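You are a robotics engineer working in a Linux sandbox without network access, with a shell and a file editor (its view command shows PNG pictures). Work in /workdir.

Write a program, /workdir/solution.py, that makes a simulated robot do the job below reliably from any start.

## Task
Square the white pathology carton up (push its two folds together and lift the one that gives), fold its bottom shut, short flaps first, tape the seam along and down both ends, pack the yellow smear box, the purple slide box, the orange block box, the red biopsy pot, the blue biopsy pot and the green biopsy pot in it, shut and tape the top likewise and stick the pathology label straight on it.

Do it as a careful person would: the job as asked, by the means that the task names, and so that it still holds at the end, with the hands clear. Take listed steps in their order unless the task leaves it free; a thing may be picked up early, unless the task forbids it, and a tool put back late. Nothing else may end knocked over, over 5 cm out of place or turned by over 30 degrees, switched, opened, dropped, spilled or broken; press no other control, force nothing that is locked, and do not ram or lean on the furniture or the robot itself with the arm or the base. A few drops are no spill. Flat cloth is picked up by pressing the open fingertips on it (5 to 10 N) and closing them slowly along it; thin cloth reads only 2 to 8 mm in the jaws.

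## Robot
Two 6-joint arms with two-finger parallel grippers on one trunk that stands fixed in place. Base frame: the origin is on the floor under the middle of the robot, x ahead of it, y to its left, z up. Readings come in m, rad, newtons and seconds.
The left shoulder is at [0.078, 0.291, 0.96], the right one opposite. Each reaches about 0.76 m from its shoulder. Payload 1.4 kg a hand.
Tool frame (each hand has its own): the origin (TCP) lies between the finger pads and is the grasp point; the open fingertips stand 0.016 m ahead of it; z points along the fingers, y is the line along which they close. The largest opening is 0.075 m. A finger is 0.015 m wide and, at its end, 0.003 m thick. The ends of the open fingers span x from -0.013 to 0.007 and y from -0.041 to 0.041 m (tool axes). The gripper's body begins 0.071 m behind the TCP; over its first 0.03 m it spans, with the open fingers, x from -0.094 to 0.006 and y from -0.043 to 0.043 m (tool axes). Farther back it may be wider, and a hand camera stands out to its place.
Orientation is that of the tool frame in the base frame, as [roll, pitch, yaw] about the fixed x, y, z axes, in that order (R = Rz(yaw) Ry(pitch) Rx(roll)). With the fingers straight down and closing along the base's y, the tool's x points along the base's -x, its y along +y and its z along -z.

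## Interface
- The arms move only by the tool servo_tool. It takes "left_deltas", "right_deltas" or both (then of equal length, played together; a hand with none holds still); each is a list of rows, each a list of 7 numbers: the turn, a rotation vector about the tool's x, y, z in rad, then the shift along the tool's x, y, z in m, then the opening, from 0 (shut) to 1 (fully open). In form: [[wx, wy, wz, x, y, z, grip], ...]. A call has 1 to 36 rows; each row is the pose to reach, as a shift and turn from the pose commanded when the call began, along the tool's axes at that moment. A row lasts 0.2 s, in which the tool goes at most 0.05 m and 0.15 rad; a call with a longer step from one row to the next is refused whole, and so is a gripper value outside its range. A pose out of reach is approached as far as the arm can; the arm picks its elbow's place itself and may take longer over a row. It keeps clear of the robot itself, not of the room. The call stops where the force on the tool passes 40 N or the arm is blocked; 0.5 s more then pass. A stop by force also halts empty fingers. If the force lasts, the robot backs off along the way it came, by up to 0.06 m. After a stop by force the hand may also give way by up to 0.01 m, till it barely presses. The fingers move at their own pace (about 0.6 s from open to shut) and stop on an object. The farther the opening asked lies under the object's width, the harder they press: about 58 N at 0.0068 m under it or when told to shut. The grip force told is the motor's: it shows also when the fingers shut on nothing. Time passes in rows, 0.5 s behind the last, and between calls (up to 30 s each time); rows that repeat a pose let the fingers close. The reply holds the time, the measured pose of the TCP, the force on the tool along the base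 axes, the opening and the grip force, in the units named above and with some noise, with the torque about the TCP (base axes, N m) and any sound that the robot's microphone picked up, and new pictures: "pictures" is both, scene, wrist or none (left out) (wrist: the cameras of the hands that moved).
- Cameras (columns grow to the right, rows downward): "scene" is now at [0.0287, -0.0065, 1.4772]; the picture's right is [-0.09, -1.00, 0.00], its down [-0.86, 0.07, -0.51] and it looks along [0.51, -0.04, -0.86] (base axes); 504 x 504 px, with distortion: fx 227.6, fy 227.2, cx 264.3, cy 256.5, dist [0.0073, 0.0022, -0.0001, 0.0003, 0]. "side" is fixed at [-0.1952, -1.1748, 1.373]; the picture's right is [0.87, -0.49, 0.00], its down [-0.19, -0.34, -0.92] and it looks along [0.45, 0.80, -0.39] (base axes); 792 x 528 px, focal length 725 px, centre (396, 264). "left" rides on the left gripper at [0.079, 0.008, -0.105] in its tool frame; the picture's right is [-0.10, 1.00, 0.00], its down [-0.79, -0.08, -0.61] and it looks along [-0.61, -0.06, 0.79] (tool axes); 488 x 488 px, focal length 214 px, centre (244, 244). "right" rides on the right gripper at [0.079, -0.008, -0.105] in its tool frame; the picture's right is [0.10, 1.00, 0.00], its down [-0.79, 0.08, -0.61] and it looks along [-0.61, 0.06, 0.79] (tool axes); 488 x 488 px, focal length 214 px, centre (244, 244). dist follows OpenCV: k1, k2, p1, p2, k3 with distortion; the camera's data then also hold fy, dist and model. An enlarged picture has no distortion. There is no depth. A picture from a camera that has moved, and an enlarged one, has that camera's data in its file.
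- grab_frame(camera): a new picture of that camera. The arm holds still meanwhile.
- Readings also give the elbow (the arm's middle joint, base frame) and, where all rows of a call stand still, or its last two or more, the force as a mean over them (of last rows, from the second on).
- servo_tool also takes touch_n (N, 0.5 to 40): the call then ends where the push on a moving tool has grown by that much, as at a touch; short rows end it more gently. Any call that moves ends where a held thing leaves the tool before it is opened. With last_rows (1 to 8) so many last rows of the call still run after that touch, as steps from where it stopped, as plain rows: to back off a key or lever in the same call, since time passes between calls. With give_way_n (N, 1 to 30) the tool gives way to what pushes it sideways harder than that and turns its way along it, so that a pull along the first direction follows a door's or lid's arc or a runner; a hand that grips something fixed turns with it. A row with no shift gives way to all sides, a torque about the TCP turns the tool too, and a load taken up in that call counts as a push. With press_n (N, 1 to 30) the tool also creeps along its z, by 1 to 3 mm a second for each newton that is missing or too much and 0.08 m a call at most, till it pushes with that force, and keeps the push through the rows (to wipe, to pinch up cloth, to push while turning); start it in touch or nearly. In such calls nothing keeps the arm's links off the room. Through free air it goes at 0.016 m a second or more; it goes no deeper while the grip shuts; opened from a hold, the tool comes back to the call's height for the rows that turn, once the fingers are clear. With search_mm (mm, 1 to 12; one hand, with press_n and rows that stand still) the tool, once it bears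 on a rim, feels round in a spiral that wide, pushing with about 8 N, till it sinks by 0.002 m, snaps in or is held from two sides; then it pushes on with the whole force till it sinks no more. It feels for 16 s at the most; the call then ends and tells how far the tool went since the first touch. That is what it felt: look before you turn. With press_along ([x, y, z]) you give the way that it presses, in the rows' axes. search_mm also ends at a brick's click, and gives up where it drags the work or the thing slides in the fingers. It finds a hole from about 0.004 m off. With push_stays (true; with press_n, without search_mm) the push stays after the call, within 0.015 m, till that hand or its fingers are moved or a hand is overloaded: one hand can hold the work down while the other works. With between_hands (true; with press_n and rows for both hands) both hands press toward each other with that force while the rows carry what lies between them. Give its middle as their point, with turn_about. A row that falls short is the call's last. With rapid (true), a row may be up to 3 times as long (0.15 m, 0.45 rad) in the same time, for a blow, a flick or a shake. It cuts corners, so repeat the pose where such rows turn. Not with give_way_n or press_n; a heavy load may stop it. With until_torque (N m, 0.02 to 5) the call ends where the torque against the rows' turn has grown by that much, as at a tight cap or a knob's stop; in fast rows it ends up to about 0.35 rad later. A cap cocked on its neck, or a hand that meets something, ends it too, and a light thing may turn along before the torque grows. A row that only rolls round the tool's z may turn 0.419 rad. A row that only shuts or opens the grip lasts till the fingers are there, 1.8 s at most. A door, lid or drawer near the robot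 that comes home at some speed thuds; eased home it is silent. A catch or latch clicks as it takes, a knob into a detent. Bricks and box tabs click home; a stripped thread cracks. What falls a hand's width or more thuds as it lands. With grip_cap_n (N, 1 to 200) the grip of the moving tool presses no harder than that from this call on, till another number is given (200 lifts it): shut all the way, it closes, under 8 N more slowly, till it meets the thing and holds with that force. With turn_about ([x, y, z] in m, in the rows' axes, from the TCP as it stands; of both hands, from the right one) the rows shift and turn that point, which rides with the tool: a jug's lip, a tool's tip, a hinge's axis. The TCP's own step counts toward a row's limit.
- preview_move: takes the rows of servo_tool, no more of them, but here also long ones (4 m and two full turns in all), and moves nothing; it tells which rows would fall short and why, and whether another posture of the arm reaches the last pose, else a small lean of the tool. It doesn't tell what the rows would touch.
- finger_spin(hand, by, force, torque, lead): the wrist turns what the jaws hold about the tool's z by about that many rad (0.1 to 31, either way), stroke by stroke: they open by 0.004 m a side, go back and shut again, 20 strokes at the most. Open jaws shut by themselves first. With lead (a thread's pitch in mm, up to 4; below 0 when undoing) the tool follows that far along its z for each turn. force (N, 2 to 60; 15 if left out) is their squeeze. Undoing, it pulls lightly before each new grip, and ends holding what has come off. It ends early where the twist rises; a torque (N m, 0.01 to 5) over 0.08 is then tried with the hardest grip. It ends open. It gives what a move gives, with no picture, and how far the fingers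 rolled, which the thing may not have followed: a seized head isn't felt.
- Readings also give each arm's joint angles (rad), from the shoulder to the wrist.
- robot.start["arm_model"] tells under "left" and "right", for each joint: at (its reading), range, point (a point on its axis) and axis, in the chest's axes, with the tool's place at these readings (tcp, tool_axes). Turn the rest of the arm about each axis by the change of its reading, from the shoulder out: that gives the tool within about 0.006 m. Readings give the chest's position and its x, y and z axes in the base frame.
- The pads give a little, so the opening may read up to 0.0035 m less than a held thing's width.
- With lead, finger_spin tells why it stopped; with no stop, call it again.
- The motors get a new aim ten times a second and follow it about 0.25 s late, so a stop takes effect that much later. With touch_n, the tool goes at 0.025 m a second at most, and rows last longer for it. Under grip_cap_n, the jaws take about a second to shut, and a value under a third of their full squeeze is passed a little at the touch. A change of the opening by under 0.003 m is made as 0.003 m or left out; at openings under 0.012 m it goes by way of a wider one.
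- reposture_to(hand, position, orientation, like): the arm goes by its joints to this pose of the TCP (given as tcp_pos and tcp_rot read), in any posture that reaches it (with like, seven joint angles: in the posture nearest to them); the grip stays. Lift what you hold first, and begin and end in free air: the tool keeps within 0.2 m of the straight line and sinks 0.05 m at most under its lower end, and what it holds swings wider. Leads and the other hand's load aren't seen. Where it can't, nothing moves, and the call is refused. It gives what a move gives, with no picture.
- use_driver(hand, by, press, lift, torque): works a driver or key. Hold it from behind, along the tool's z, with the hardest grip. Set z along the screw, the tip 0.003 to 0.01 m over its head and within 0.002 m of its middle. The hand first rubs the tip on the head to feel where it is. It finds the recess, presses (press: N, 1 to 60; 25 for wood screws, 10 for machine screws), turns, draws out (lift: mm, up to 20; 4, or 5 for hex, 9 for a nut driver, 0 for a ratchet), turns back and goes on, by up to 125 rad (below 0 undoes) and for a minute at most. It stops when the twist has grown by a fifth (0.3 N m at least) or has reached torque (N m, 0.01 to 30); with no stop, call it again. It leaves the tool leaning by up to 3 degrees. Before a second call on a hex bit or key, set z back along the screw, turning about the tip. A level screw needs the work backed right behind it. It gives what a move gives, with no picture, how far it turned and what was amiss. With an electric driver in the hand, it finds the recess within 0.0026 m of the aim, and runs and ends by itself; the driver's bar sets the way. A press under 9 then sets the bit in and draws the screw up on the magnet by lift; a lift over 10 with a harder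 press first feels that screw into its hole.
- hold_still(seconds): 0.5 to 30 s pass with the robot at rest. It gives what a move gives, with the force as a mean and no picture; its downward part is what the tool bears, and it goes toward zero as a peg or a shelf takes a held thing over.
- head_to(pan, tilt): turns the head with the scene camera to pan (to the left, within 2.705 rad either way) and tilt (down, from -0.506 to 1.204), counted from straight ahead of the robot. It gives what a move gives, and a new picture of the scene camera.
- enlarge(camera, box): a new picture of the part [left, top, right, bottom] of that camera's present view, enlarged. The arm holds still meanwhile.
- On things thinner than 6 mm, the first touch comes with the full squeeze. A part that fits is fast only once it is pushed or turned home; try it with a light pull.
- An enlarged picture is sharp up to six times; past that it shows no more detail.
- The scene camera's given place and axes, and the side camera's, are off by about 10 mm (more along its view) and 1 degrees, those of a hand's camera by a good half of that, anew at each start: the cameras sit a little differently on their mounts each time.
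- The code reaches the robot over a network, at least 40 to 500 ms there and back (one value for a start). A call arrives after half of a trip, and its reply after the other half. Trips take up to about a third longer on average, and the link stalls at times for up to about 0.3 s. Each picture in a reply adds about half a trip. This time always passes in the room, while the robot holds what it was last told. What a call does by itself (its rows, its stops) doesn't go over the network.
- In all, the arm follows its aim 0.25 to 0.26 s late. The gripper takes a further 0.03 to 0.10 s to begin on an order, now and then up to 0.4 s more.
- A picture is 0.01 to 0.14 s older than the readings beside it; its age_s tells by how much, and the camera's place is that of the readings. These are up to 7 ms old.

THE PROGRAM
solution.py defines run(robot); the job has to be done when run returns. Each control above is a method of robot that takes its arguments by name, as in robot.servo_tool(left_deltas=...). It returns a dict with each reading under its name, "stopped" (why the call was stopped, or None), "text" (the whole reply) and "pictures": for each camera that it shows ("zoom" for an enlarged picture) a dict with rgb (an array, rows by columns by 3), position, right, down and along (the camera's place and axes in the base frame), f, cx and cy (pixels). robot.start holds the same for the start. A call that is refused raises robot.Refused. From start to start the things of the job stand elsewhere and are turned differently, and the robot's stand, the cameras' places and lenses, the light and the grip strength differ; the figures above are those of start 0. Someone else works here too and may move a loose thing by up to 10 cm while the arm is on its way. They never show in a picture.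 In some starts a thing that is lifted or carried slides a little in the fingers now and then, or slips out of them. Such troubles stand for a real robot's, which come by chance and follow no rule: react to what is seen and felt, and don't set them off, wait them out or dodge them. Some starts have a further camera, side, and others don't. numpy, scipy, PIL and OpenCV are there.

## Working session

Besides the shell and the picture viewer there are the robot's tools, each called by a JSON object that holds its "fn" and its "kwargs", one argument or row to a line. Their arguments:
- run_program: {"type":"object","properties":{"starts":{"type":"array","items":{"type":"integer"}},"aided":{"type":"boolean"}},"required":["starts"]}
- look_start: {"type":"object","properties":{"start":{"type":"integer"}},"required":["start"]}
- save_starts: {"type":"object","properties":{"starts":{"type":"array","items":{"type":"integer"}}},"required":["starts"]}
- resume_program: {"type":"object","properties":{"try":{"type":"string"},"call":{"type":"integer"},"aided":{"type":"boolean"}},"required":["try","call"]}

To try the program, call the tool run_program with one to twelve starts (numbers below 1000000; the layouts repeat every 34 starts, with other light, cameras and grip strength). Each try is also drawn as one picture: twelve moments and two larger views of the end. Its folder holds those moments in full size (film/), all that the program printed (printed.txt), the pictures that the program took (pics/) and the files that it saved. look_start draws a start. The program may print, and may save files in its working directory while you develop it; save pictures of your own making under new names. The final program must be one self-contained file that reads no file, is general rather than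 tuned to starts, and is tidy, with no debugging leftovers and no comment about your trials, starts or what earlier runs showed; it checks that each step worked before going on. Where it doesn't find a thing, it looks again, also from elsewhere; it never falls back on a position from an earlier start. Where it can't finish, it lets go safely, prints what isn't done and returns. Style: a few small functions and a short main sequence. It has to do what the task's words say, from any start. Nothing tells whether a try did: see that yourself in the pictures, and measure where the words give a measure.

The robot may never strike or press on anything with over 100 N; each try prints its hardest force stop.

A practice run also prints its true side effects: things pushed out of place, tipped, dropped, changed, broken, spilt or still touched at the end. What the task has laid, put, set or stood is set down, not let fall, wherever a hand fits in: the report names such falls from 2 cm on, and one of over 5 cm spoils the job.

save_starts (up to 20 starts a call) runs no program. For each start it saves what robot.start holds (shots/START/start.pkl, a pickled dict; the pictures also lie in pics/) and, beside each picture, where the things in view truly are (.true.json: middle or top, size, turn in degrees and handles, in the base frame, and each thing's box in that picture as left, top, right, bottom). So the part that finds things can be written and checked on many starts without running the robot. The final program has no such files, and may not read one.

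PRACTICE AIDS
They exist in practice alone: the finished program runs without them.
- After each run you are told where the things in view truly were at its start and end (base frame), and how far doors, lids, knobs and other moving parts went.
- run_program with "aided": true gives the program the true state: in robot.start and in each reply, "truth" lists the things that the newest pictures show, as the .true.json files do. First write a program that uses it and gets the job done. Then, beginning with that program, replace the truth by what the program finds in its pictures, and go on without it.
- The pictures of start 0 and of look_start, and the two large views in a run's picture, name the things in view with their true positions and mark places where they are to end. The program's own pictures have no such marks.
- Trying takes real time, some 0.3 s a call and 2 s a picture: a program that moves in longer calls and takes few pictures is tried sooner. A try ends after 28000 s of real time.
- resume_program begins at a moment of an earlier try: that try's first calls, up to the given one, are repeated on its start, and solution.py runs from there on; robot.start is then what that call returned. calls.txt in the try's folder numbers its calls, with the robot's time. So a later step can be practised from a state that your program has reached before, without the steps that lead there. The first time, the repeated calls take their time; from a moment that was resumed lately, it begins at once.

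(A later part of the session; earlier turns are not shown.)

```bash
cd /workdir && sed -n 331,640p src/b_scene.py
```

```text
                yield [view.search(wire, *hint) for hint in hints(view)]

        def fits(guess):
            view = self.look(wire(guess)[0].mean((0, 1)), size)
            for span, swing, doubt in ((0.028, 9, 0), (0.09, 24, 0.12)):
                values, seen, found = fit(wire, view.search(wire, guess, span, swing), [0.01, 0.01, 4, *spread], [view], (7, 4, 3))
                dev("fit", name, view, wire, values, seen, found)
                share, values = check(view, values, found.sum() / (seen.sum() + 4))
                yield share - doubt, values
                if share > 0.78:
                    break

        for group in guesses():
            share, values = max((result for guess in group for result in fits(guess)), key=lambda result: result[0], default=(0, None))
            if share > least:
                return values
        raise Unseen(f'the {name} is not seen')

    def find_flat(self):
        def hints(view):
            plan = self.plan(view, TABLE)
            return [(np.r_[p, 0, 0], 0.06, 90) for p in self.patches(pale(plan) & (plan.max(-1) > 140) & self.near, 0.25)]

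        def check(view, values, share):
            if self.box is None:
                ways = [values, values + [0, 0, 180, 0]]
                values = min(ways, key=lambda way: view.sample(view.tone, view.project(flat_wire(way)[0][::3].reshape(2, 4, 3).mean(1))).sum())
            elif share < 0.9 and self.pried:
                fits = [fit(flat_wire, view.search(flat_wire, np.r_[self.box.values, gape], 0.1, 24), [0.01, 0.01, 4, 0.2 + min(gape, 4)], [view], (7, 4, 3))
                        for gape in (0, 5, 10, 16, 24, 33, 44, 56, 70)]
                values, seen, found = max(fits, key=lambda result: 2 * result[2].sum() - result[1].sum())
                dev("fit", "gape", view, flat_wire, values, seen, found)
                share = found.sum() / (seen.sum() + 4)
            return share, values

        values = self.locate('flat carton', flat_wire, 0.55, self.box and np.r_[self.box.values, self.gape], hints, 0.65, check, [0.2 + min(self.gape, 4)])
        self.gape = values[3] * (values[3] > 2)
        return self.expect_box(Pose(values, wrap(values[2]), TABLE))

    def find_box(self, *doubtful, least=0.6):
        """The squared carton, with its skew and the angles of its flaps; the doubtful flaps are looked for at every angle."""
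        height = self.box.top[2]
        guess = np.r_[self.box.values, self.skew, self.flaps]

        def wire(values):
            return carton_wire(values, height)

        def hints(view):
            middles = [view.on_level(view.project(np.r_[p, TABLE]), (height + TABLE) / 2 + 0.02)
                       for p in self.patches(pale(self.plan(view, TABLE)) & (self.free > 0), 0.2)]
            return [(np.r_[p[:2], guess[2:]], 0.08, 87) for p in middles[:2]] + [(guess, 0.11, 45)]

        def swept(view, start, parts):
            values = start.copy()
            for k in parts:
                tried = np.arange(-36, 37, 2) if k == 3 else np.arange(-18, 20 if height == LYING else 110, 3)
                weights = np.ones(32) if k == 3 else np.roll(np.r_[0.4, 1.5, 0.4, np.zeros(29)], 8 * k)
                scores = [view.support(*wire(np.r_[values[:k], a, values[k + 1:]]), weights) for a in tried]
                values[k] = tried[np.argmax((np.array(scores) + 3) * (1 + (k > 3) * np.exp(-((tried - start[k]) / 12) ** 2)))]
            return fit(wire, values, [0.005, 0.005, 2, 2, 3, 3, 3, 3], [view], (4, 3))

        def check(view, values, share):
            parts = 4 + np.array(doubtful if share > 0.6 else range(-1, 4), int)
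            starts, upright = [values], np.where(np.isin(range(8), parts), 0, guess)
            if share < 0.88 and np.abs(upright - guess).max() > 20:
                starts.append(fit(wire, view.search(wire, upright, 0.04, 12), [0.01, 0.01, 4, 3, 6, 6, 6, 6], [view], (7, 4, 3))[0])
            values, seen, found = max((swept(view, start, parts) for start in starts), key=lambda result: result[2].sum() / (result[1].sum() + 10))
            dev("fit", "carton2", view, wire, values, seen, found)
            return found.sum() / (seen.sum() + 10) * (self.lookup(self.free, values) > 0.02), values

        if self.taped and height != LYING:
            with contextlib.suppress(Unseen):
                values = self.locate('taped carton', lambda values: taped_wire(values, height), 0.46, guess, hints, 0.68, spread=[1] * 5)
                return self.expect_box(Pose(values, values[2], height), 0, SHUT)
        values = self.locate('carton', wire, 0.46, guess, hints, least, check, (3, 6, 6, 6, 6))
        return self.expect_box(Pose(values, values[2], height), values[3], values[4:])

    def shows_box(self, box, flaps):
        """Whether the carton is found this way up, with its flaps about so."""
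        self.expect_box(box, 0, flaps)
        with contextlib.suppress(Trouble):
            self.find_box(least=0.67)
            return np.abs(self.flaps - flaps).max() < 35
        return False

    def shows_tape(self):
        """Whether tape lies along the seam and down the end that faces the camera."""
        box = self.find_box()
        view, across = self.look(box.top, 0.4), [-0.012, 0, 0.012]
        parts = grid(across, np.linspace(-0.1, 0.1, 21), [0.003]), grid(across, [0.112], np.linspace(-0.025, -0.006, 8))
        shares = [self.coloured(view, box.spread(points), TAPE_HUE) for points in parts]
        dev('tape', view, shares)
        self.taped = shares[0] > 0.3
        return shares[0] > 0.75 and shares[1] > 0.5

    def shows_packed_end(self, end):
        """Whether more red and orange shows inside the open carton at this end than at the other."""
        box = self.find_box()
        view, walls = self.look(box.top, 0.4), carton_wire(np.r_[box.values, self.skew, self.flaps], box.top[2])[1]
        halves = [box.spread(grid(np.linspace(-0.066, 0.066, 23), s * np.linspace(0.05, 0.1, 9), [-0.06])) for s in (end, -end)]
        here, there = ((hued(view.sample(view.rgb, view.project(points)), 8, 18) & view.shows(points, walls)).sum() for points in halves)
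        dev('say', 'ends', here, there)
        return here > there + 3

    def box_close_up(self):
        return self.close_up(self.hand_view('left'), lambda values: carton_wire(np.r_[values, self.skew, self.flaps], self.box.top[2]), self.box)

    def expect_box(self, box, skew=0, flaps=(0, 0, 0, 0)):
        self.box, self.skew, self.flaps = box, skew, np.array(flaps, float)
        standing = 0.08, 0.113, -0.18, 0.004 + 0.076 * cosd(min(flaps))
        self.bot.things['carton'] = box.block(*{TABLE: (0.127, 0.186, 0, 0.012 + 0.15 * sind(self.gape)), LYING: (0.127, 0.113, -0.16, 0.003)}.get(box.top[2], standing))
        return box

    def expect_flap(self, flap, angle):
        self.flaps[flap] = angle
        self.expect_box(self.box, self.skew, self.flaps)

    def find_gun(self):
        def hints(view):
            hubs = self.patches(hued(self.plan(view, TABLE + 0.057), 0), 0.06)
            return [(np.r_[hub - (yawed(a) @ [0.128, 0.026, 0])[:2], a], 0.05, 24) for hub in list(hubs)[:1]
                    for a in [max(range(-180, 180, 6), key=lambda a: self.coloured(view, Pose(hub, a, TABLE + 0.04).spread(patch(0.06, 0.008) - [0.12, 0.026, 0]), 0))]]

        def check(view, values, share):
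            return share * (self.coloured(view, Pose(values, values[2], TABLE + 0.042).spread(patch(0.05, 0.006)), 0) > 0.4), values

        values = self.locate('tape gun', gun_wire, 0.42, self.gun and self.gun.values, hints, 0.6, check)
        return self.expect_gun(Pose(values, values[2], TABLE + 0.029))

    def sight_gun(self, place, axes):
        """Where the middle of the held gun's handle is in the tool's axes, and how the gun's axes lie in them."""
        arm = self.bot.arm['right']

        def hold(values):
            lie = axes.T @ turn(values[3:])
            return axes.T @ values[:3] - place * lie[:, 0], lie

        def wire(values):
            middle, lie = hold(values)
            return [arm.pos + (middle + part @ lie.T) @ arm.rot.T for part in held_gun_wire()]

        with arm.bare():
            view = self.look(wire(np.zeros(6))[0].mean((0, 1)), 0.4)
        fits = [fit(wire, (along, 0, depth, 0, droop, 0), [0.005, 0.004, 0.006, 0.02, 0.06, 0.025], [view], (12, 8, 6, 4, 3))
                for along, depth, droop in grid([-0.012, 0, 0.012], [-0.02, -0.007, 0.007, 0.02], [-0.05, 0.08, 0.2])]
        values, seen, found = max(fits, key=lambda result: result[2].sum())
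        dev('fit', 'held', view, wire, values, seen, found)
        if found.sum() < 0.5 * (seen.sum() + 4):
            raise Trouble('the tape gun is not in the hand')
        return hold(values)

    def expect_gun(self, gun):
        self.gun = gun
        self.bot.things.update(gun_blocks(gun))
        return gun

    def find_label(self):
        def hints(view):
            light = self.plan(view, TABLE + 0.06).max(-1)
            return [(np.r_[p, 0], 0.08, 180) for p in self.patches((light > 0) & (light < 85) & self.near, 0.15)]

        values = self.locate('label', label_wire, 0.42, self.label and self.label.values, hints, 0.65)
        return self.expect_label(Pose(values, values[2], TABLE + 0.075))

    def sight_label(self, tip, along, slope):
        """By how much the label in the hand is shifted and turned from hanging straight from the tip at this slope; nought if it is not seen."""
        axes = frame(cosd(slope) * along - sind(slope) * Z, np.cross(Z, along))
        side = np.array([(0.038, up, ahead) for ahead, up in ((-0.015, -0.0015), (0.023, 0.002), (0.061, 0.002), (0.099, 0))])
        rim = outline(np.vstack([side, side[::-1] * [-1, 1, 1]]))

        def wire(values):
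            return tip + values[:3] + rim @ (turn(values[3:]) @ axes).T, NO_PANELS

        view = self.look(tip + 0.04 * axes[:, 2], 0.3)
        fits = [fit(wire, np.r_[shift, 0, 0, 0], [0.006] * 3 + [0.05] * 3, [view], (14, 9, 6, 4, 3)) for shift in grid(*[[-0.007, 0, 0.007]] * 2, [0])]
        values, seen, found = max(fits, key=lambda result: result[2].sum())
        dev('fit', 'held', view, wire, values, seen, found)
        return values.reshape(2, 3) * (found.sum() > 0.7 * (seen.sum() + 4))

    def shows_label(self):
        """Whether the label lies on its feeder."""
        view, points = self.look(self.label.top, 0.3), self.label.spread(patch(0.04, 0.03))
        white = view.sample(view.rgb, view.project(points))[view.shows(points)].min(-1) > 110
        dev('say', 'white', white.sum(), len(white))
        return white.sum() > 0.4 * (len(white) + 4)

    def find_stuck_label(self):
        """The label on the carton. Its edges count twice over the tape, where they are plainest."""
        box = self.find_box()
        guess = box.moved(-0.034, 0, 0.0025, 90)

        def wire(values):
            whole, on_tape = (outline(rectangle((0, half - 0.038, 0), (0.057, 0, 0), (0, half, 0))) for half in (0.038, 0.01))
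            return placed(values, guess.top[2], np.vstack([whole, on_tape[[0, 1, 3]]]))

        values = self.locate('stuck label', wire, 0.25, guess.values, lambda view: [], 0.65)
        return Pose(values, values[2], guess.top[2])

    def expect_label(self, label):
        self.label, self.bot.things['feeder'] = label, label.moved(0.015, 0).block(0.07, 0.06, -0.075, 0)
        return label

    def item_patches(self, view, name, size):
        """The places where a wide picture shows a thing's colour."""
        hue, top = ITEMS[name][0], TRAY + self.sizes[name][2]
        mask = tinted(self.plan(view, top), hue, 0.2) & self.near
        return self.patches(mask & (distance(self.GRID + top * Z, self.gun.moved(0.09, 0.016).block(0.155, 0.063, -1, 1)) > 0.02), size)

    def find_item(self, name):
        hue, size = ITEMS[name]

        def hints(view):
            return [(np.r_[p, 0], 0.024, 90 * (size[0] > size[1])) for p in self.item_patches(view, name, size[1] + 0.01)]

        def check(view, values, share):
            faces = [Pose(values, values[2], TRAY + z).spread(0.45 * patch(*size[:2])) for z in (size[2], 0)]
            return share * (max(self.coloured(view, face, hue) for face in faces) > 0.25), values

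        values = self.locate(name, lambda values: item_wire(values, size), 0.36, None, hints, 0.52, check)
        return self.expect_item(name, Pose(values, values[2] * (size[0] > size[1]), TRAY + size[2]))

    def item_close_up(self, name):
        """A thing's pose from the left hand's camera, which also tells where its neighbours stand now."""
        view, found = self.hand_view('left'), {}
        for other, size in self.sizes.items():
            top = self.items[other].top
            if other == name or other in self.bot.things and np.linalg.norm(top - self.items[name].top) < 0.13 and view.shows(top[None])[0]:
                found[other] = self.close_up(view, lambda values: item_wire(values, size), self.items[other])
                self.bot.things[other] = item_block(found[other] or self.items[other], size)
        return found[name]

    def colour_cloud(self, views, place, hue):
        """The points of the space round a place, outside the carton, that have a hue in the most pictures."""
        line = np.arange(-0.1, 0.1, 0.004)
        points = np.r_[place, TABLE] + grid(line, line, np.arange(0.002, 0.1, 0.004))
        points, votes = points[distance(points, self.bot.things['carton']) > 0.002], 0
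        for view in views:
            brush = cv2.getStructuringElement(cv2.MORPH_ELLIPSE, (round(0.036 / view.pixel_size(points.mean(0))) | 1,) * 2)
            mask = cv2.morphologyEx(cv2.medianBlur(tinted(view.rgb, hue, 0.3).astype(np.uint8), 3), cv2.MORPH_CLOSE, brush)
            columns, rows = np.clip(view.project(points).round().astype(int), 0, len(mask) - 1).T
            votes = votes + np.where(view.shows(points), mask[rows, columns], 0.7)
        return points[votes > max(votes.max() - 0.5, 0.72 * len(views))]

    def fit_item(self, views, cloud, size):
        """The middle and axes of a box whose colour fills the cloud, or of a pot whose cap does; None if there is none."""
        spot, pot, results = cloud.mean(0), size[0] == size[1], []
        if pot:
            starts = [(spot - 0.015 * up, frame(up, np.array([1, 2, 3]))) for up in (Z, -Z, *circle(0, 1, count=16))]
            starts += [(np.r_[middle[:2], TRAY + size[2] / 2], axes) for middle, axes in starts]
        else:
            along = np.linalg.eigh(np.cov(cloud.T))[1][:, 2]
            starts = [(spot, frame(along, Z) @ yawed(a) @ turn([0, -np.pi / 2, 0])) for a in range(0, 180, 15)]
        for middle, axes in starts:
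            def wire(values):
                return [middle + values[:3] + part @ (turn(values[3:]) @ axes).T for part in item_model(size)]

            values, seen, found = fit(wire, np.zeros(6), [0.005] * 3 + [0.2] * 3, views, (7, 5, 4, 3, 3))
            p, R, sunk = middle + values[:3], turn(values[3:]) @ axes, max(0, TABLE + 0.002 - wire(values)[0][..., 2].min())
            if found.sum() > 0.6 * (seen.sum() + 10) and sunk < 0.01 and (not pot or (spot - p) @ R[:, 2] > 0):
                results.append((2 * found.sum() - seen.sum() - 10000 * sunk, p, R))
        dev('lie', views, cloud, size, results)
        return max(results, key=lambda result: result[0])[1:] if results else None

    def sight_item(self, name):
        """The middle and axes of a thing that may lie any way: the left hand looks round each patch of its colour, and round its last place."""
        self.bot.park()
        last = self.items[name].top
        places = sorted(self.item_patches(self.look((last + self.box.top) / 2, 1), name, 0.025), key=lambda p: np.linalg.norm(p - last[:2]))
        for place in (*places, last[:2]):
            views = [view for view, _ in self.look_round('left', np.r_[place, TRAY], 5)]
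            cloud = self.colour_cloud(views, place, ITEMS[name][0]) if views else []
            lie = len(cloud) > 10 and self.fit_item(views, cloud, ITEMS[name][1])
            if lie:
                return lie
        raise Unseen(f'the {name} is not seen')

    def expect_item(self, name, item):
        self.items[name], self.bot.things[name] = item, item_block(item, self.sizes[name])
        return item

    def coloured(self, view, points, hue):
        """How many of the points that show have this hue."""
        seen = view.shows(points)
        return tinted(view.sample(view.rgb, view.project(points)), hue, 0.12)[seen].sum() / (seen.sum() + 4)

    def survey(self):
        """Find the table, the things of the job, and what else stands on it."""
        view = self.look([0.45, 0, TABLE], 1.8, 0)
        plan = self.plan(view, TABLE)
        green = cv2.morphologyEx((hued(plan, 155, 28, 0.1) & ~hued(plan, 155, 28, 0.4)).astype(np.uint8), cv2.MORPH_OPEN, np.ones((3, 3)))
        parts = cv2.connectedComponents(green)[1]
        green = (parts == 1 + np.bincount(parts.ravel())[1:].argmax()).astype(np.uint8)
        self.table = cv2.fillConvexPoly(np.zeros_like(green), cv2.convexHull(cv2.findNonZero(green)), 1) > 0
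        self.near = self.GRID[..., 0] < 0.72
        self.find_flat()
        self.home = self.find_gun()
        self.find_label()
        self.stands = [self.find_item(name) for name in ITEMS]
        for name in ('carton', *GUN):
            centre, axes, half = self.bot.things[name]
            corners = centre + (np.array(list(np.ndindex(2, 2, 2))) * 2 - 1) * (half + (0.006 if name == 'carton' else 0.016)) @ axes.T
            cv2.fillConvexPoly(green, cv2.convexHull(self.cells(view.on_level(view.project(corners), TABLE))[:, ::-1].copy()), 1)
        self.free = self.depth(cv2.morphologyEx(green, cv2.MORPH_CLOSE, np.ones((3, 3))) | ~self.table)
        self.inside = self.depth(self.table)
```

```bash
cd /workdir && cat src/d_tape.py src/y_job.py src/z_main.py go.sh merge.sh
```

```text
# ---------------------------------------------------------------- the tape

GRIPPED = np.diag([1., -1, -1])
TAPING_HOLD = 0.05, GRIPPED
ROLLER = np.array([0.2345, -0.034, 0])


def gun_shape(place, axes):
    """Spheres that cover the tape gun, for a tool that is at place on its handle with these axes."""
    roll = [((0.126 + 0.04 * cosd(a), 0.025 + 0.04 * sind(a), z) for z in (-0.015, 0.015)) for a in range(0, 360, 45)]
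    shape = beads(((-0.05, 0, 0), (0.07, 0, 0), 0.015), ((0.2345, -0.034, -0.016), (0.2345, -0.034, 0.016), 0.013),
                  ((0.07, 0, -0.023), (0.23, -0.03, -0.023), 0.006), *[(*ends, 0.014) for ends in roll])
    return np.column_stack([(shape[:, :3] - [place, 0, 0]) @ axes, shape[:, 3]])


def on_handle(gun, place, axes, up=0):
    """The right hand's pose on the handle of the lying gun."""
    return gun.at(place, 0, up), gun.axes @ axes


def handle_leeway(bot, place, axes, *guns):
    return bot.leeway('right', [on_handle(gun, place, axes, up) for gun in guns for up in (0, 0.05)], 0.9, GUN)


def carrying(bot, *guns):
    """The hold (place, axes) from behind the handle with which the hand best reaches the gun at these poses."""
    holds = {pitch: (0.03, lean(*np.eye(3)[:2], pitch)) for pitch in (0, 15, -15, 30, -30, 42)}
    return holds[max(holds, key=lambda pitch: handle_leeway(bot, *holds[pitch], *guns) - abs(pitch) / 4000)]


def take_gun(bot, scene, hold):
    """Lift the gun by its handle; hold gives the hold for the gun's pose."""
    arm = bot.arm['right']
    arm.tip = np.zeros(3)
    for _ in range(3):
        gun = approach(bot, scene.find_gun, lambda gun: {'right': (*on_handle(gun, *hold(gun), 0.05), 0.9)},
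                       lambda: scene.close_up(scene.hand_view('right'), gun_wire, scene.gun))
        scene.hold = place, axes = hold(gun)
        bot.go('right', *on_handle(gun, place, axes), speed=0.06)
        bot.settle('right')
        bot.go('right', grip=0, rest=4, grip_cap_n=200)
        if arm.holds(0.022):
            arm.take(4.1, np.array([0.117 - place, 0.01, 0]) @ axes, gun_shape(place, axes))
            bot.go('right', *on_handle(gun, place, axes, 0.035), speed=0.08)
            if arm.holds(0.022):
                for name in GUN:
                    del bot.things[name]
                return
        arm.drop()
        bot.move({'right': [(None, None, 0.9), (None,), on_handle(gun, place, axes, 0.06)]})
    raise Trouble('the tape gun does not stay in the hand')


def lay_gun(bot, scene, gun):
    put_down(bot, 'right', *on_handle(gun, *scene.hold), 0.8)
    scene.expect_gun(gun)


def gun_rest(bot, scene):
    """A free place where the hand can lay the gun down and take it the other way round."""
    arm = bot.arm['right']
    radius, facing, roll = grid(np.arange(0.24, 0.45, 0.02), np.arange(-90, 50, 3), [-104, -90, -76, 76, 90, 104]).T
    places = np.column_stack([arm.chain.points[0, :2] + radius[:, None] * np.column_stack([cosd(facing), sind(facing)]), facing + roll])
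    points = np.vstack([patch(0.06, 0.055) + [0.13, 0.025, 0], patch(0.04, 0.025) + [0.21, -0.025, 0], patch(0.06, 0.025)]) + (TABLE + 0.025) * Z
    work = [scene.spot(pose).block(0.085, 0.125, 0, 1) for pose in (FOLDING, TAPING)]
    room = scene.room(poses_spread(places, points), np.arange(len(points)) < 81, [scene.box.block(0.08, 0.115, -1, 1), bot.things['feeder'], *work])
    cost = 10 * (0.045 - room).clip(0) + 0.2 * np.linalg.norm(places[:, :2] - scene.home.top[:2], axis=1)
    with arm.bare():
        for values in places[cost.argsort()[:400]]:
            gun = Pose(values, values[2], TABLE + 0.029)
            if all(handle_leeway(bot, *hold, gun) > 0.003 for hold in (TAPING_HOLD, scene.hold)):
                dev('rest', gun.values, room[(places == values).all(1)][0])
                return gun
    raise Trouble('there is no room to turn the tape gun')


def turn_gun(bot, scene):
    """Lay the gun so that the hand can take it the other way round, which the wrist needs for taping."""
    take_gun(bot, scene, lambda gun: carrying(bot, gun))
    scene.home = scene.home if scene.rest else scene.gun
    scene.rest = gun_rest(bot, scene)
    lay_gun(bot, scene, scene.rest)


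def fetch_gun(bot, scene):
    def hold(gun):
        if handle_leeway(bot, *TAPING_HOLD, gun) < -0.012:
            raise Unseen('the tape gun does not lie ready')
        return TAPING_HOLD

    try:
        take_gun(bot, scene, hold)
    except Unseen:
        turn_gun(bot, scene)
        take_gun(bot, scene, hold)


def return_gun(bot, scene):
    """Put the gun back where it lay when it was first taken."""
    for _ in range(3):
        take_gun(bot, scene, lambda gun: carrying(bot, gun, scene.home))
        lay_gun(bot, scene, scene.home)
        bot.park()
        if scene.find_gun().off(scene.home) < 0.045:
            return
    raise Trouble('the tape gun is not back in its place')


def roll_along(bot, stops, into, force, drag=NO_PUSH):
    """Roll the tape on along a face through the stops (p, R), at the depth that is felt."""
    arm = bot.arm['right']
    for p, R in stops:
        bot.go('right', p + into * ((arm.goal - p) @ into), R, push=force * into + drag, speed=0.04, rest=0)
        arm.learn(into)
        dev('roll', arm.at - p)
        if abs((arm.goal - p) @ into) > 0.035:
            raise Trouble('the roller has lost the carton')


def tape_up(bot, box, gun):
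    """Roll the tape up the right end, and bring the roller round the edge without pressing on it."""
    arm, V = bot.arm['right'], box.V
    R = gun(next((tilt for tilt in (-25, -22) if arm.reaches((box.at(0, -0.15, -0.047), gun(tilt)), (box.at(0, -0.135, 0.02), gun(tilt)))), -19))
    bot.go('right', box.at(0, -0.15, -0.047), R, speed=0.1)
    bot.settle('right', tries=3)
    bot.go('right', box.at(0, -0.128, -0.05), speed=0.04)
    roll_along(bot, [(box.at(0, -0.125, z), R) for z in (-0.05, -0.04, -0.03, -0.02, -0.01)], V, 7)
    p = arm.goal
    bot.move({'right': [(p + 0.01 * Z, None, None, 4 * V), (p + 0.02 * Z, None, None, V), (p + 0.034 * Z + 0.004 * V, None, None, NO_PUSH)]}, speed=0.03)
    bot.settle('right', within=0.006)
    bot.go('right', p + 0.034 * Z + 0.024 * V, speed=0.03)
    bot.settle('right', within=0.006)


def hold_down(bot, box, u, v, skew, pitch, tilt):
    """Move the left fingers to another place on the carton's top, and hold it down there."""
    askew = box.moved(0, 0, 0, skew)
    bot.move({'left': [(None, None, None, NO_PUSH), (bot.arm['left'].goal + 0.025 * Z,),
                       (box.at(u, v, 0.03), lean(-askew.V, askew.U, pitch, tilt), 0), (box.at(u, v, 0.015),)]}, speed=0.08)
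    bot.settle('left')
    bot.move({'left': [(box.at(u, v, 0.003),), (None, None, None, -18 * Z)]}, speed=0.04)


def tape_along(bot, box, gun):
    """Roll the tape along the seam. The left fingers make room, and then hold near the seam again, lest the carton turn round them."""
    roll_along(bot, [(box.at(0, -0.098, 0.014), gun(-25))], -Z, 3)
    roll_along(bot, [(box.at(0, v, 0.014), gun(-25)) for v in (-0.096, -0.08, -0.06, -0.04, -0.02)], -Z, 8)
    hold_down(bot, box, 0.063, 0.065, -18, 56, -45)
    dev('beside')
    roll_along(bot, [(box.at(0, v, 0.014), gun(tilt)) for v, tilt in ((0, -20), (0.02, -10), (0.04, 0), (0.06, 15), (0.08, 28), (0.098, 38))], -Z, 8)
    hold_down(bot, box, 0.023, 0.028, -35, 62, -35)
    dev('behind')


def tape_down(bot, box, gun):
    """Bring the roller round the far edge, roll the tape down the left end, and tilt the gun until its blade cuts."""
    arm, V = bot.arm['right'], box.V
    p = arm.goal
    steep = max(tilt for tilt in (46, 50, 54, 58) if tilt == 46 or arm.reaches((box.at(0, 0.11, -0.065), gun(tilt)), (box.at(0, 0.13, -0.02), gun(tilt))))
    dev('say', 'steep', steep)
    bot.move({'right': [(p + 0.008 * V, None, None, -3 * Z), (p + 0.02 * V, None, None, NO_PUSH)]}, speed=0.03)
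    for beyond in (0.035, 0.047, 0.059):
        bot.go('right', p + beyond * V - 0.006 * Z, gun(46), push=NO_PUSH, speed=0.03)
        bot.track([{'right': (p + beyond * V - 0.03 * Z, gun(steep), None, NO_PUSH)}], speed=0.03, within=0.003, most=3)
        dev('roll', arm.at - arm.goal)
        if arm.at[2] < p[2] - 0.02:
            break
    down = (arm.goal - box.top)[2]
    bot.go('left', push=4 * V - 18 * Z)
    for force in (2, 6):
        roll_along(bot, [(box.at(0, 0.125, down), gun(steep))], -V, force)
    roll_along(bot, [(box.at(0, 0.125, down - z), gun(steep)) for z in (0.005, 0.012, 0.02, 0.03, 0.04)], -V, 6, -1.5 * Z)
    dev('rolled')
    for tilt in (48, 40, 32, 24):
        bot.go('right', R=gun(tilt), push=-4 * V, spin=0.3)
        dev('cut', tilt)
        if bot.heard('snap'):
            break
    bot.move({'right': [(None, None, None, NO_PUSH), (arm.goal + 0.02 * V, gun(42)), (arm.goal + 0.02 * V + 0.1 * Z, gun(20))]}, speed=0.08)


def tape(bot, scene):
    """Hold the long flaps shut, and run one strip up the right end, along the seam and down the left end."""
    def gun(tilt):
        aside = np.interp(tilt, [38, 55], [0, 1]) * np.interp(box.top[2], [UPRIGHT, UPTURNED], [6, -1])
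        return turn(np.radians(aside) * box.V) @ np.column_stack([-Z, -box.V, -box.U]) @ yawed(tilt) @ lie.T

    left, right = bot.arm['left'], bot.arm['right']
    shift_box(bot, scene, TAPING, 0.035)
    bot.park('right')
    box = hold_shut(bot, scene)
    fetch_gun(bot, scene)
    right.tip, lie = GRIPPED @ (ROLLER - [TAPING_HOLD[0], 0, 0]), GRIPPED
    bot.travel('right', box.at(-0.1, -0.17, -0.01), gun(-25), speed=0.18)
    middle, lie = scene.sight_gun(*TAPING_HOLD)
    right.tip, lie = middle + lie @ ROLLER, GRIPPED @ turn(turn_of(GRIPPED @ lie) / 2)
    dev('roller')
    tape_up(bot, box, gun)
    tape_along(bot, box, gun)
    scene.taped = True
    tape_down(bot, box, gun)
    dev('taped')
    bot.move({'left': [(None, None, None, NO_PUSH), (left.goal + 0.03 * Z,), (left.goal + 0.04 * Z + 0.07 * box.U,)]})
    bot.park('left')
    lay_gun(bot, scene, scene.rest)
    bot.park()
    if not scene.shows_tape():
        raise Trouble('the seam is not taped')


# ---------------------------------------------------------------- the job

def survey(bot, scene):
    bot.park()
    scene.calibrate()
    scene.survey()


def calibrate(bot, scene, h):
    scene.calibrate_hand(h)


TRIES = 8
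MISHAPS = Trouble, ValueError, IndexError, cv2.error
CONTENTS = [(pack, name) for name in ITEMS]
JOB = {'finding the things': [(survey,), (calibrate, 'left'), (calibrate, 'right')],
       'squaring the carton up': [(square_up,), (stand_up, UPTURNED)],
       'shutting and taping the bottom': [(fold_short_flaps,), (turn_gun,), (fold_long_flaps,), (tape,)],
       'packing': [(tip_over,), (stand_up, UPRIGHT), *CONTENTS[:4], (swap_ends,), *CONTENTS[4:]],
       'shutting and taping the top': [(fold_short_flaps,), (fold_long_flaps,), (tape,), (turn_box,), (return_gun,)],
       'labelling': [(stick_label,), (rub_label,)]}


def persist(bot, scene, step, *details):
    """Do a step; when it does not work, withdraw and begin it again."""
    for attempt in range(TRIES):
        bot.tries = attempt
        try:
            return step(bot, scene, *details)
        except MISHAPS as trouble:
            print(f'{step.__name__} has not worked: {trouble}.')
            dev('retry', trouble)
            with contextlib.suppress(*MISHAPS):
                withdraw(bot)
            if attempt == TRIES - 1:
                raise


def run(robot):
    bot = Bot(robot)
    scene = Scene(bot)
    for k, steps in enumerate(JOB.values()):
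        try:
            for step in steps:
                persist(bot, scene, *step)
        except MISHAPS as trouble:
            print(f'Stopped: {trouble}. Not done:', ', '.join(list(JOB)[k:]))
            return
    print('Done.')


NAMES = 'survey calL calR square stand shorts gunturn longs tape tipover stand2 yellow purple orange red swap blue green shorts2 longs2 tape2 turn gunback stick rub'.split()
STEPS = [(name, lambda bot, scene, step=step: persist(bot, scene, *step)) for name, step in zip(NAMES, sum(JOB.values(), []))]


def labeltest(bot, scene):
    for k in range(3):
        bot.tries = k
        take_label(bot, scene)
        bot.park()
        if not scene.shows_label():
            dev('retry', Trouble(f'label taken at try {k}'))
            return
    dev('retry', Trouble('label never taken'))


def droptest(bot, scene):
    """dev only: let things fall askew on purpose, to practise setting them right"""
    chance = np.random.default_rng(int(scene.box.top[0] * 1e5))
    arm = bot.arm['left']
    for name in chance.permutation(list(ITEMS))[:4]:
        name = str(name)
        try:
            take_item(bot, scene, name)
            other = min((k for k in ITEMS if k != name), key=lambda k: np.linalg.norm(scene.items[k].top - arm.at))
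            with contextlib.suppress(NoWay):
                if 'pot' in name:
                    bot.go('left', arm.goal + 0.01 * Z, turn(np.radians(chance.uniform(55, 65)) * arm.R[:, 1]) @ arm.R)
                else:
                    bot.go('left', arm.goal + chance.uniform(0.5, 0.7) * (scene.items[other].top - scene.items[name].top) * [1, 1, 0], yawed(chance.uniform(-60, 60)) @ arm.R)
            arm.drop()
            bot.release('left', 1)
            bot.go('left', arm.goal + 0.03 * Z)
            dev('say', '\nDROPPED ' + name)
            persist(bot, scene, lambda bot, scene: recover_item(bot, scene, name))
            dev('retry', Trouble(f'{name} level, tilt {bot.T[name].get("tilt")}'))
        except Trouble as trouble:
            dev('retry', trouble)
            withdraw(bot)
#!/bin/bash
# go.sh "runs/N stage"|"" until "talk,stages" [start|all]: build, configure the dev stub, dry run; ONLY=a,b picks the steps
cd /workdir; ./build.sh; export OMP_NUM_THREADS=1 OPENBLAS_NUM_THREADS=1
printf "import sys; sys.path.insert(0,'/workdir')\nfrom h import staged\ndef run(robot): staged(robot)\n" > solution.py
python - "$1" "$2" "$3" "$ONLY" <<'Q'
import sys,json; json.dump({'from':sys.argv[1],'until':sys.argv[2],'talk':sys.argv[3].split(','),'only':[s for s in sys.argv[4].split(',') if s]},open('/workdir/conf.json','w'))
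Q
[ "$4" = none ] || python h.py $4 2>&1 | tail -${TAIL:-36} | cut -c1-${CUT:-220}
#!/bin/bash
# writes the self-contained solution.py from src/
cd /workdir; cat src/[a-y]_*.py | grep -v -E '^\s*dev\(' > solution.py; python -m pyflakes solution.py 2>/dev/null; python -c "import solution"; wc -l solution.py
```

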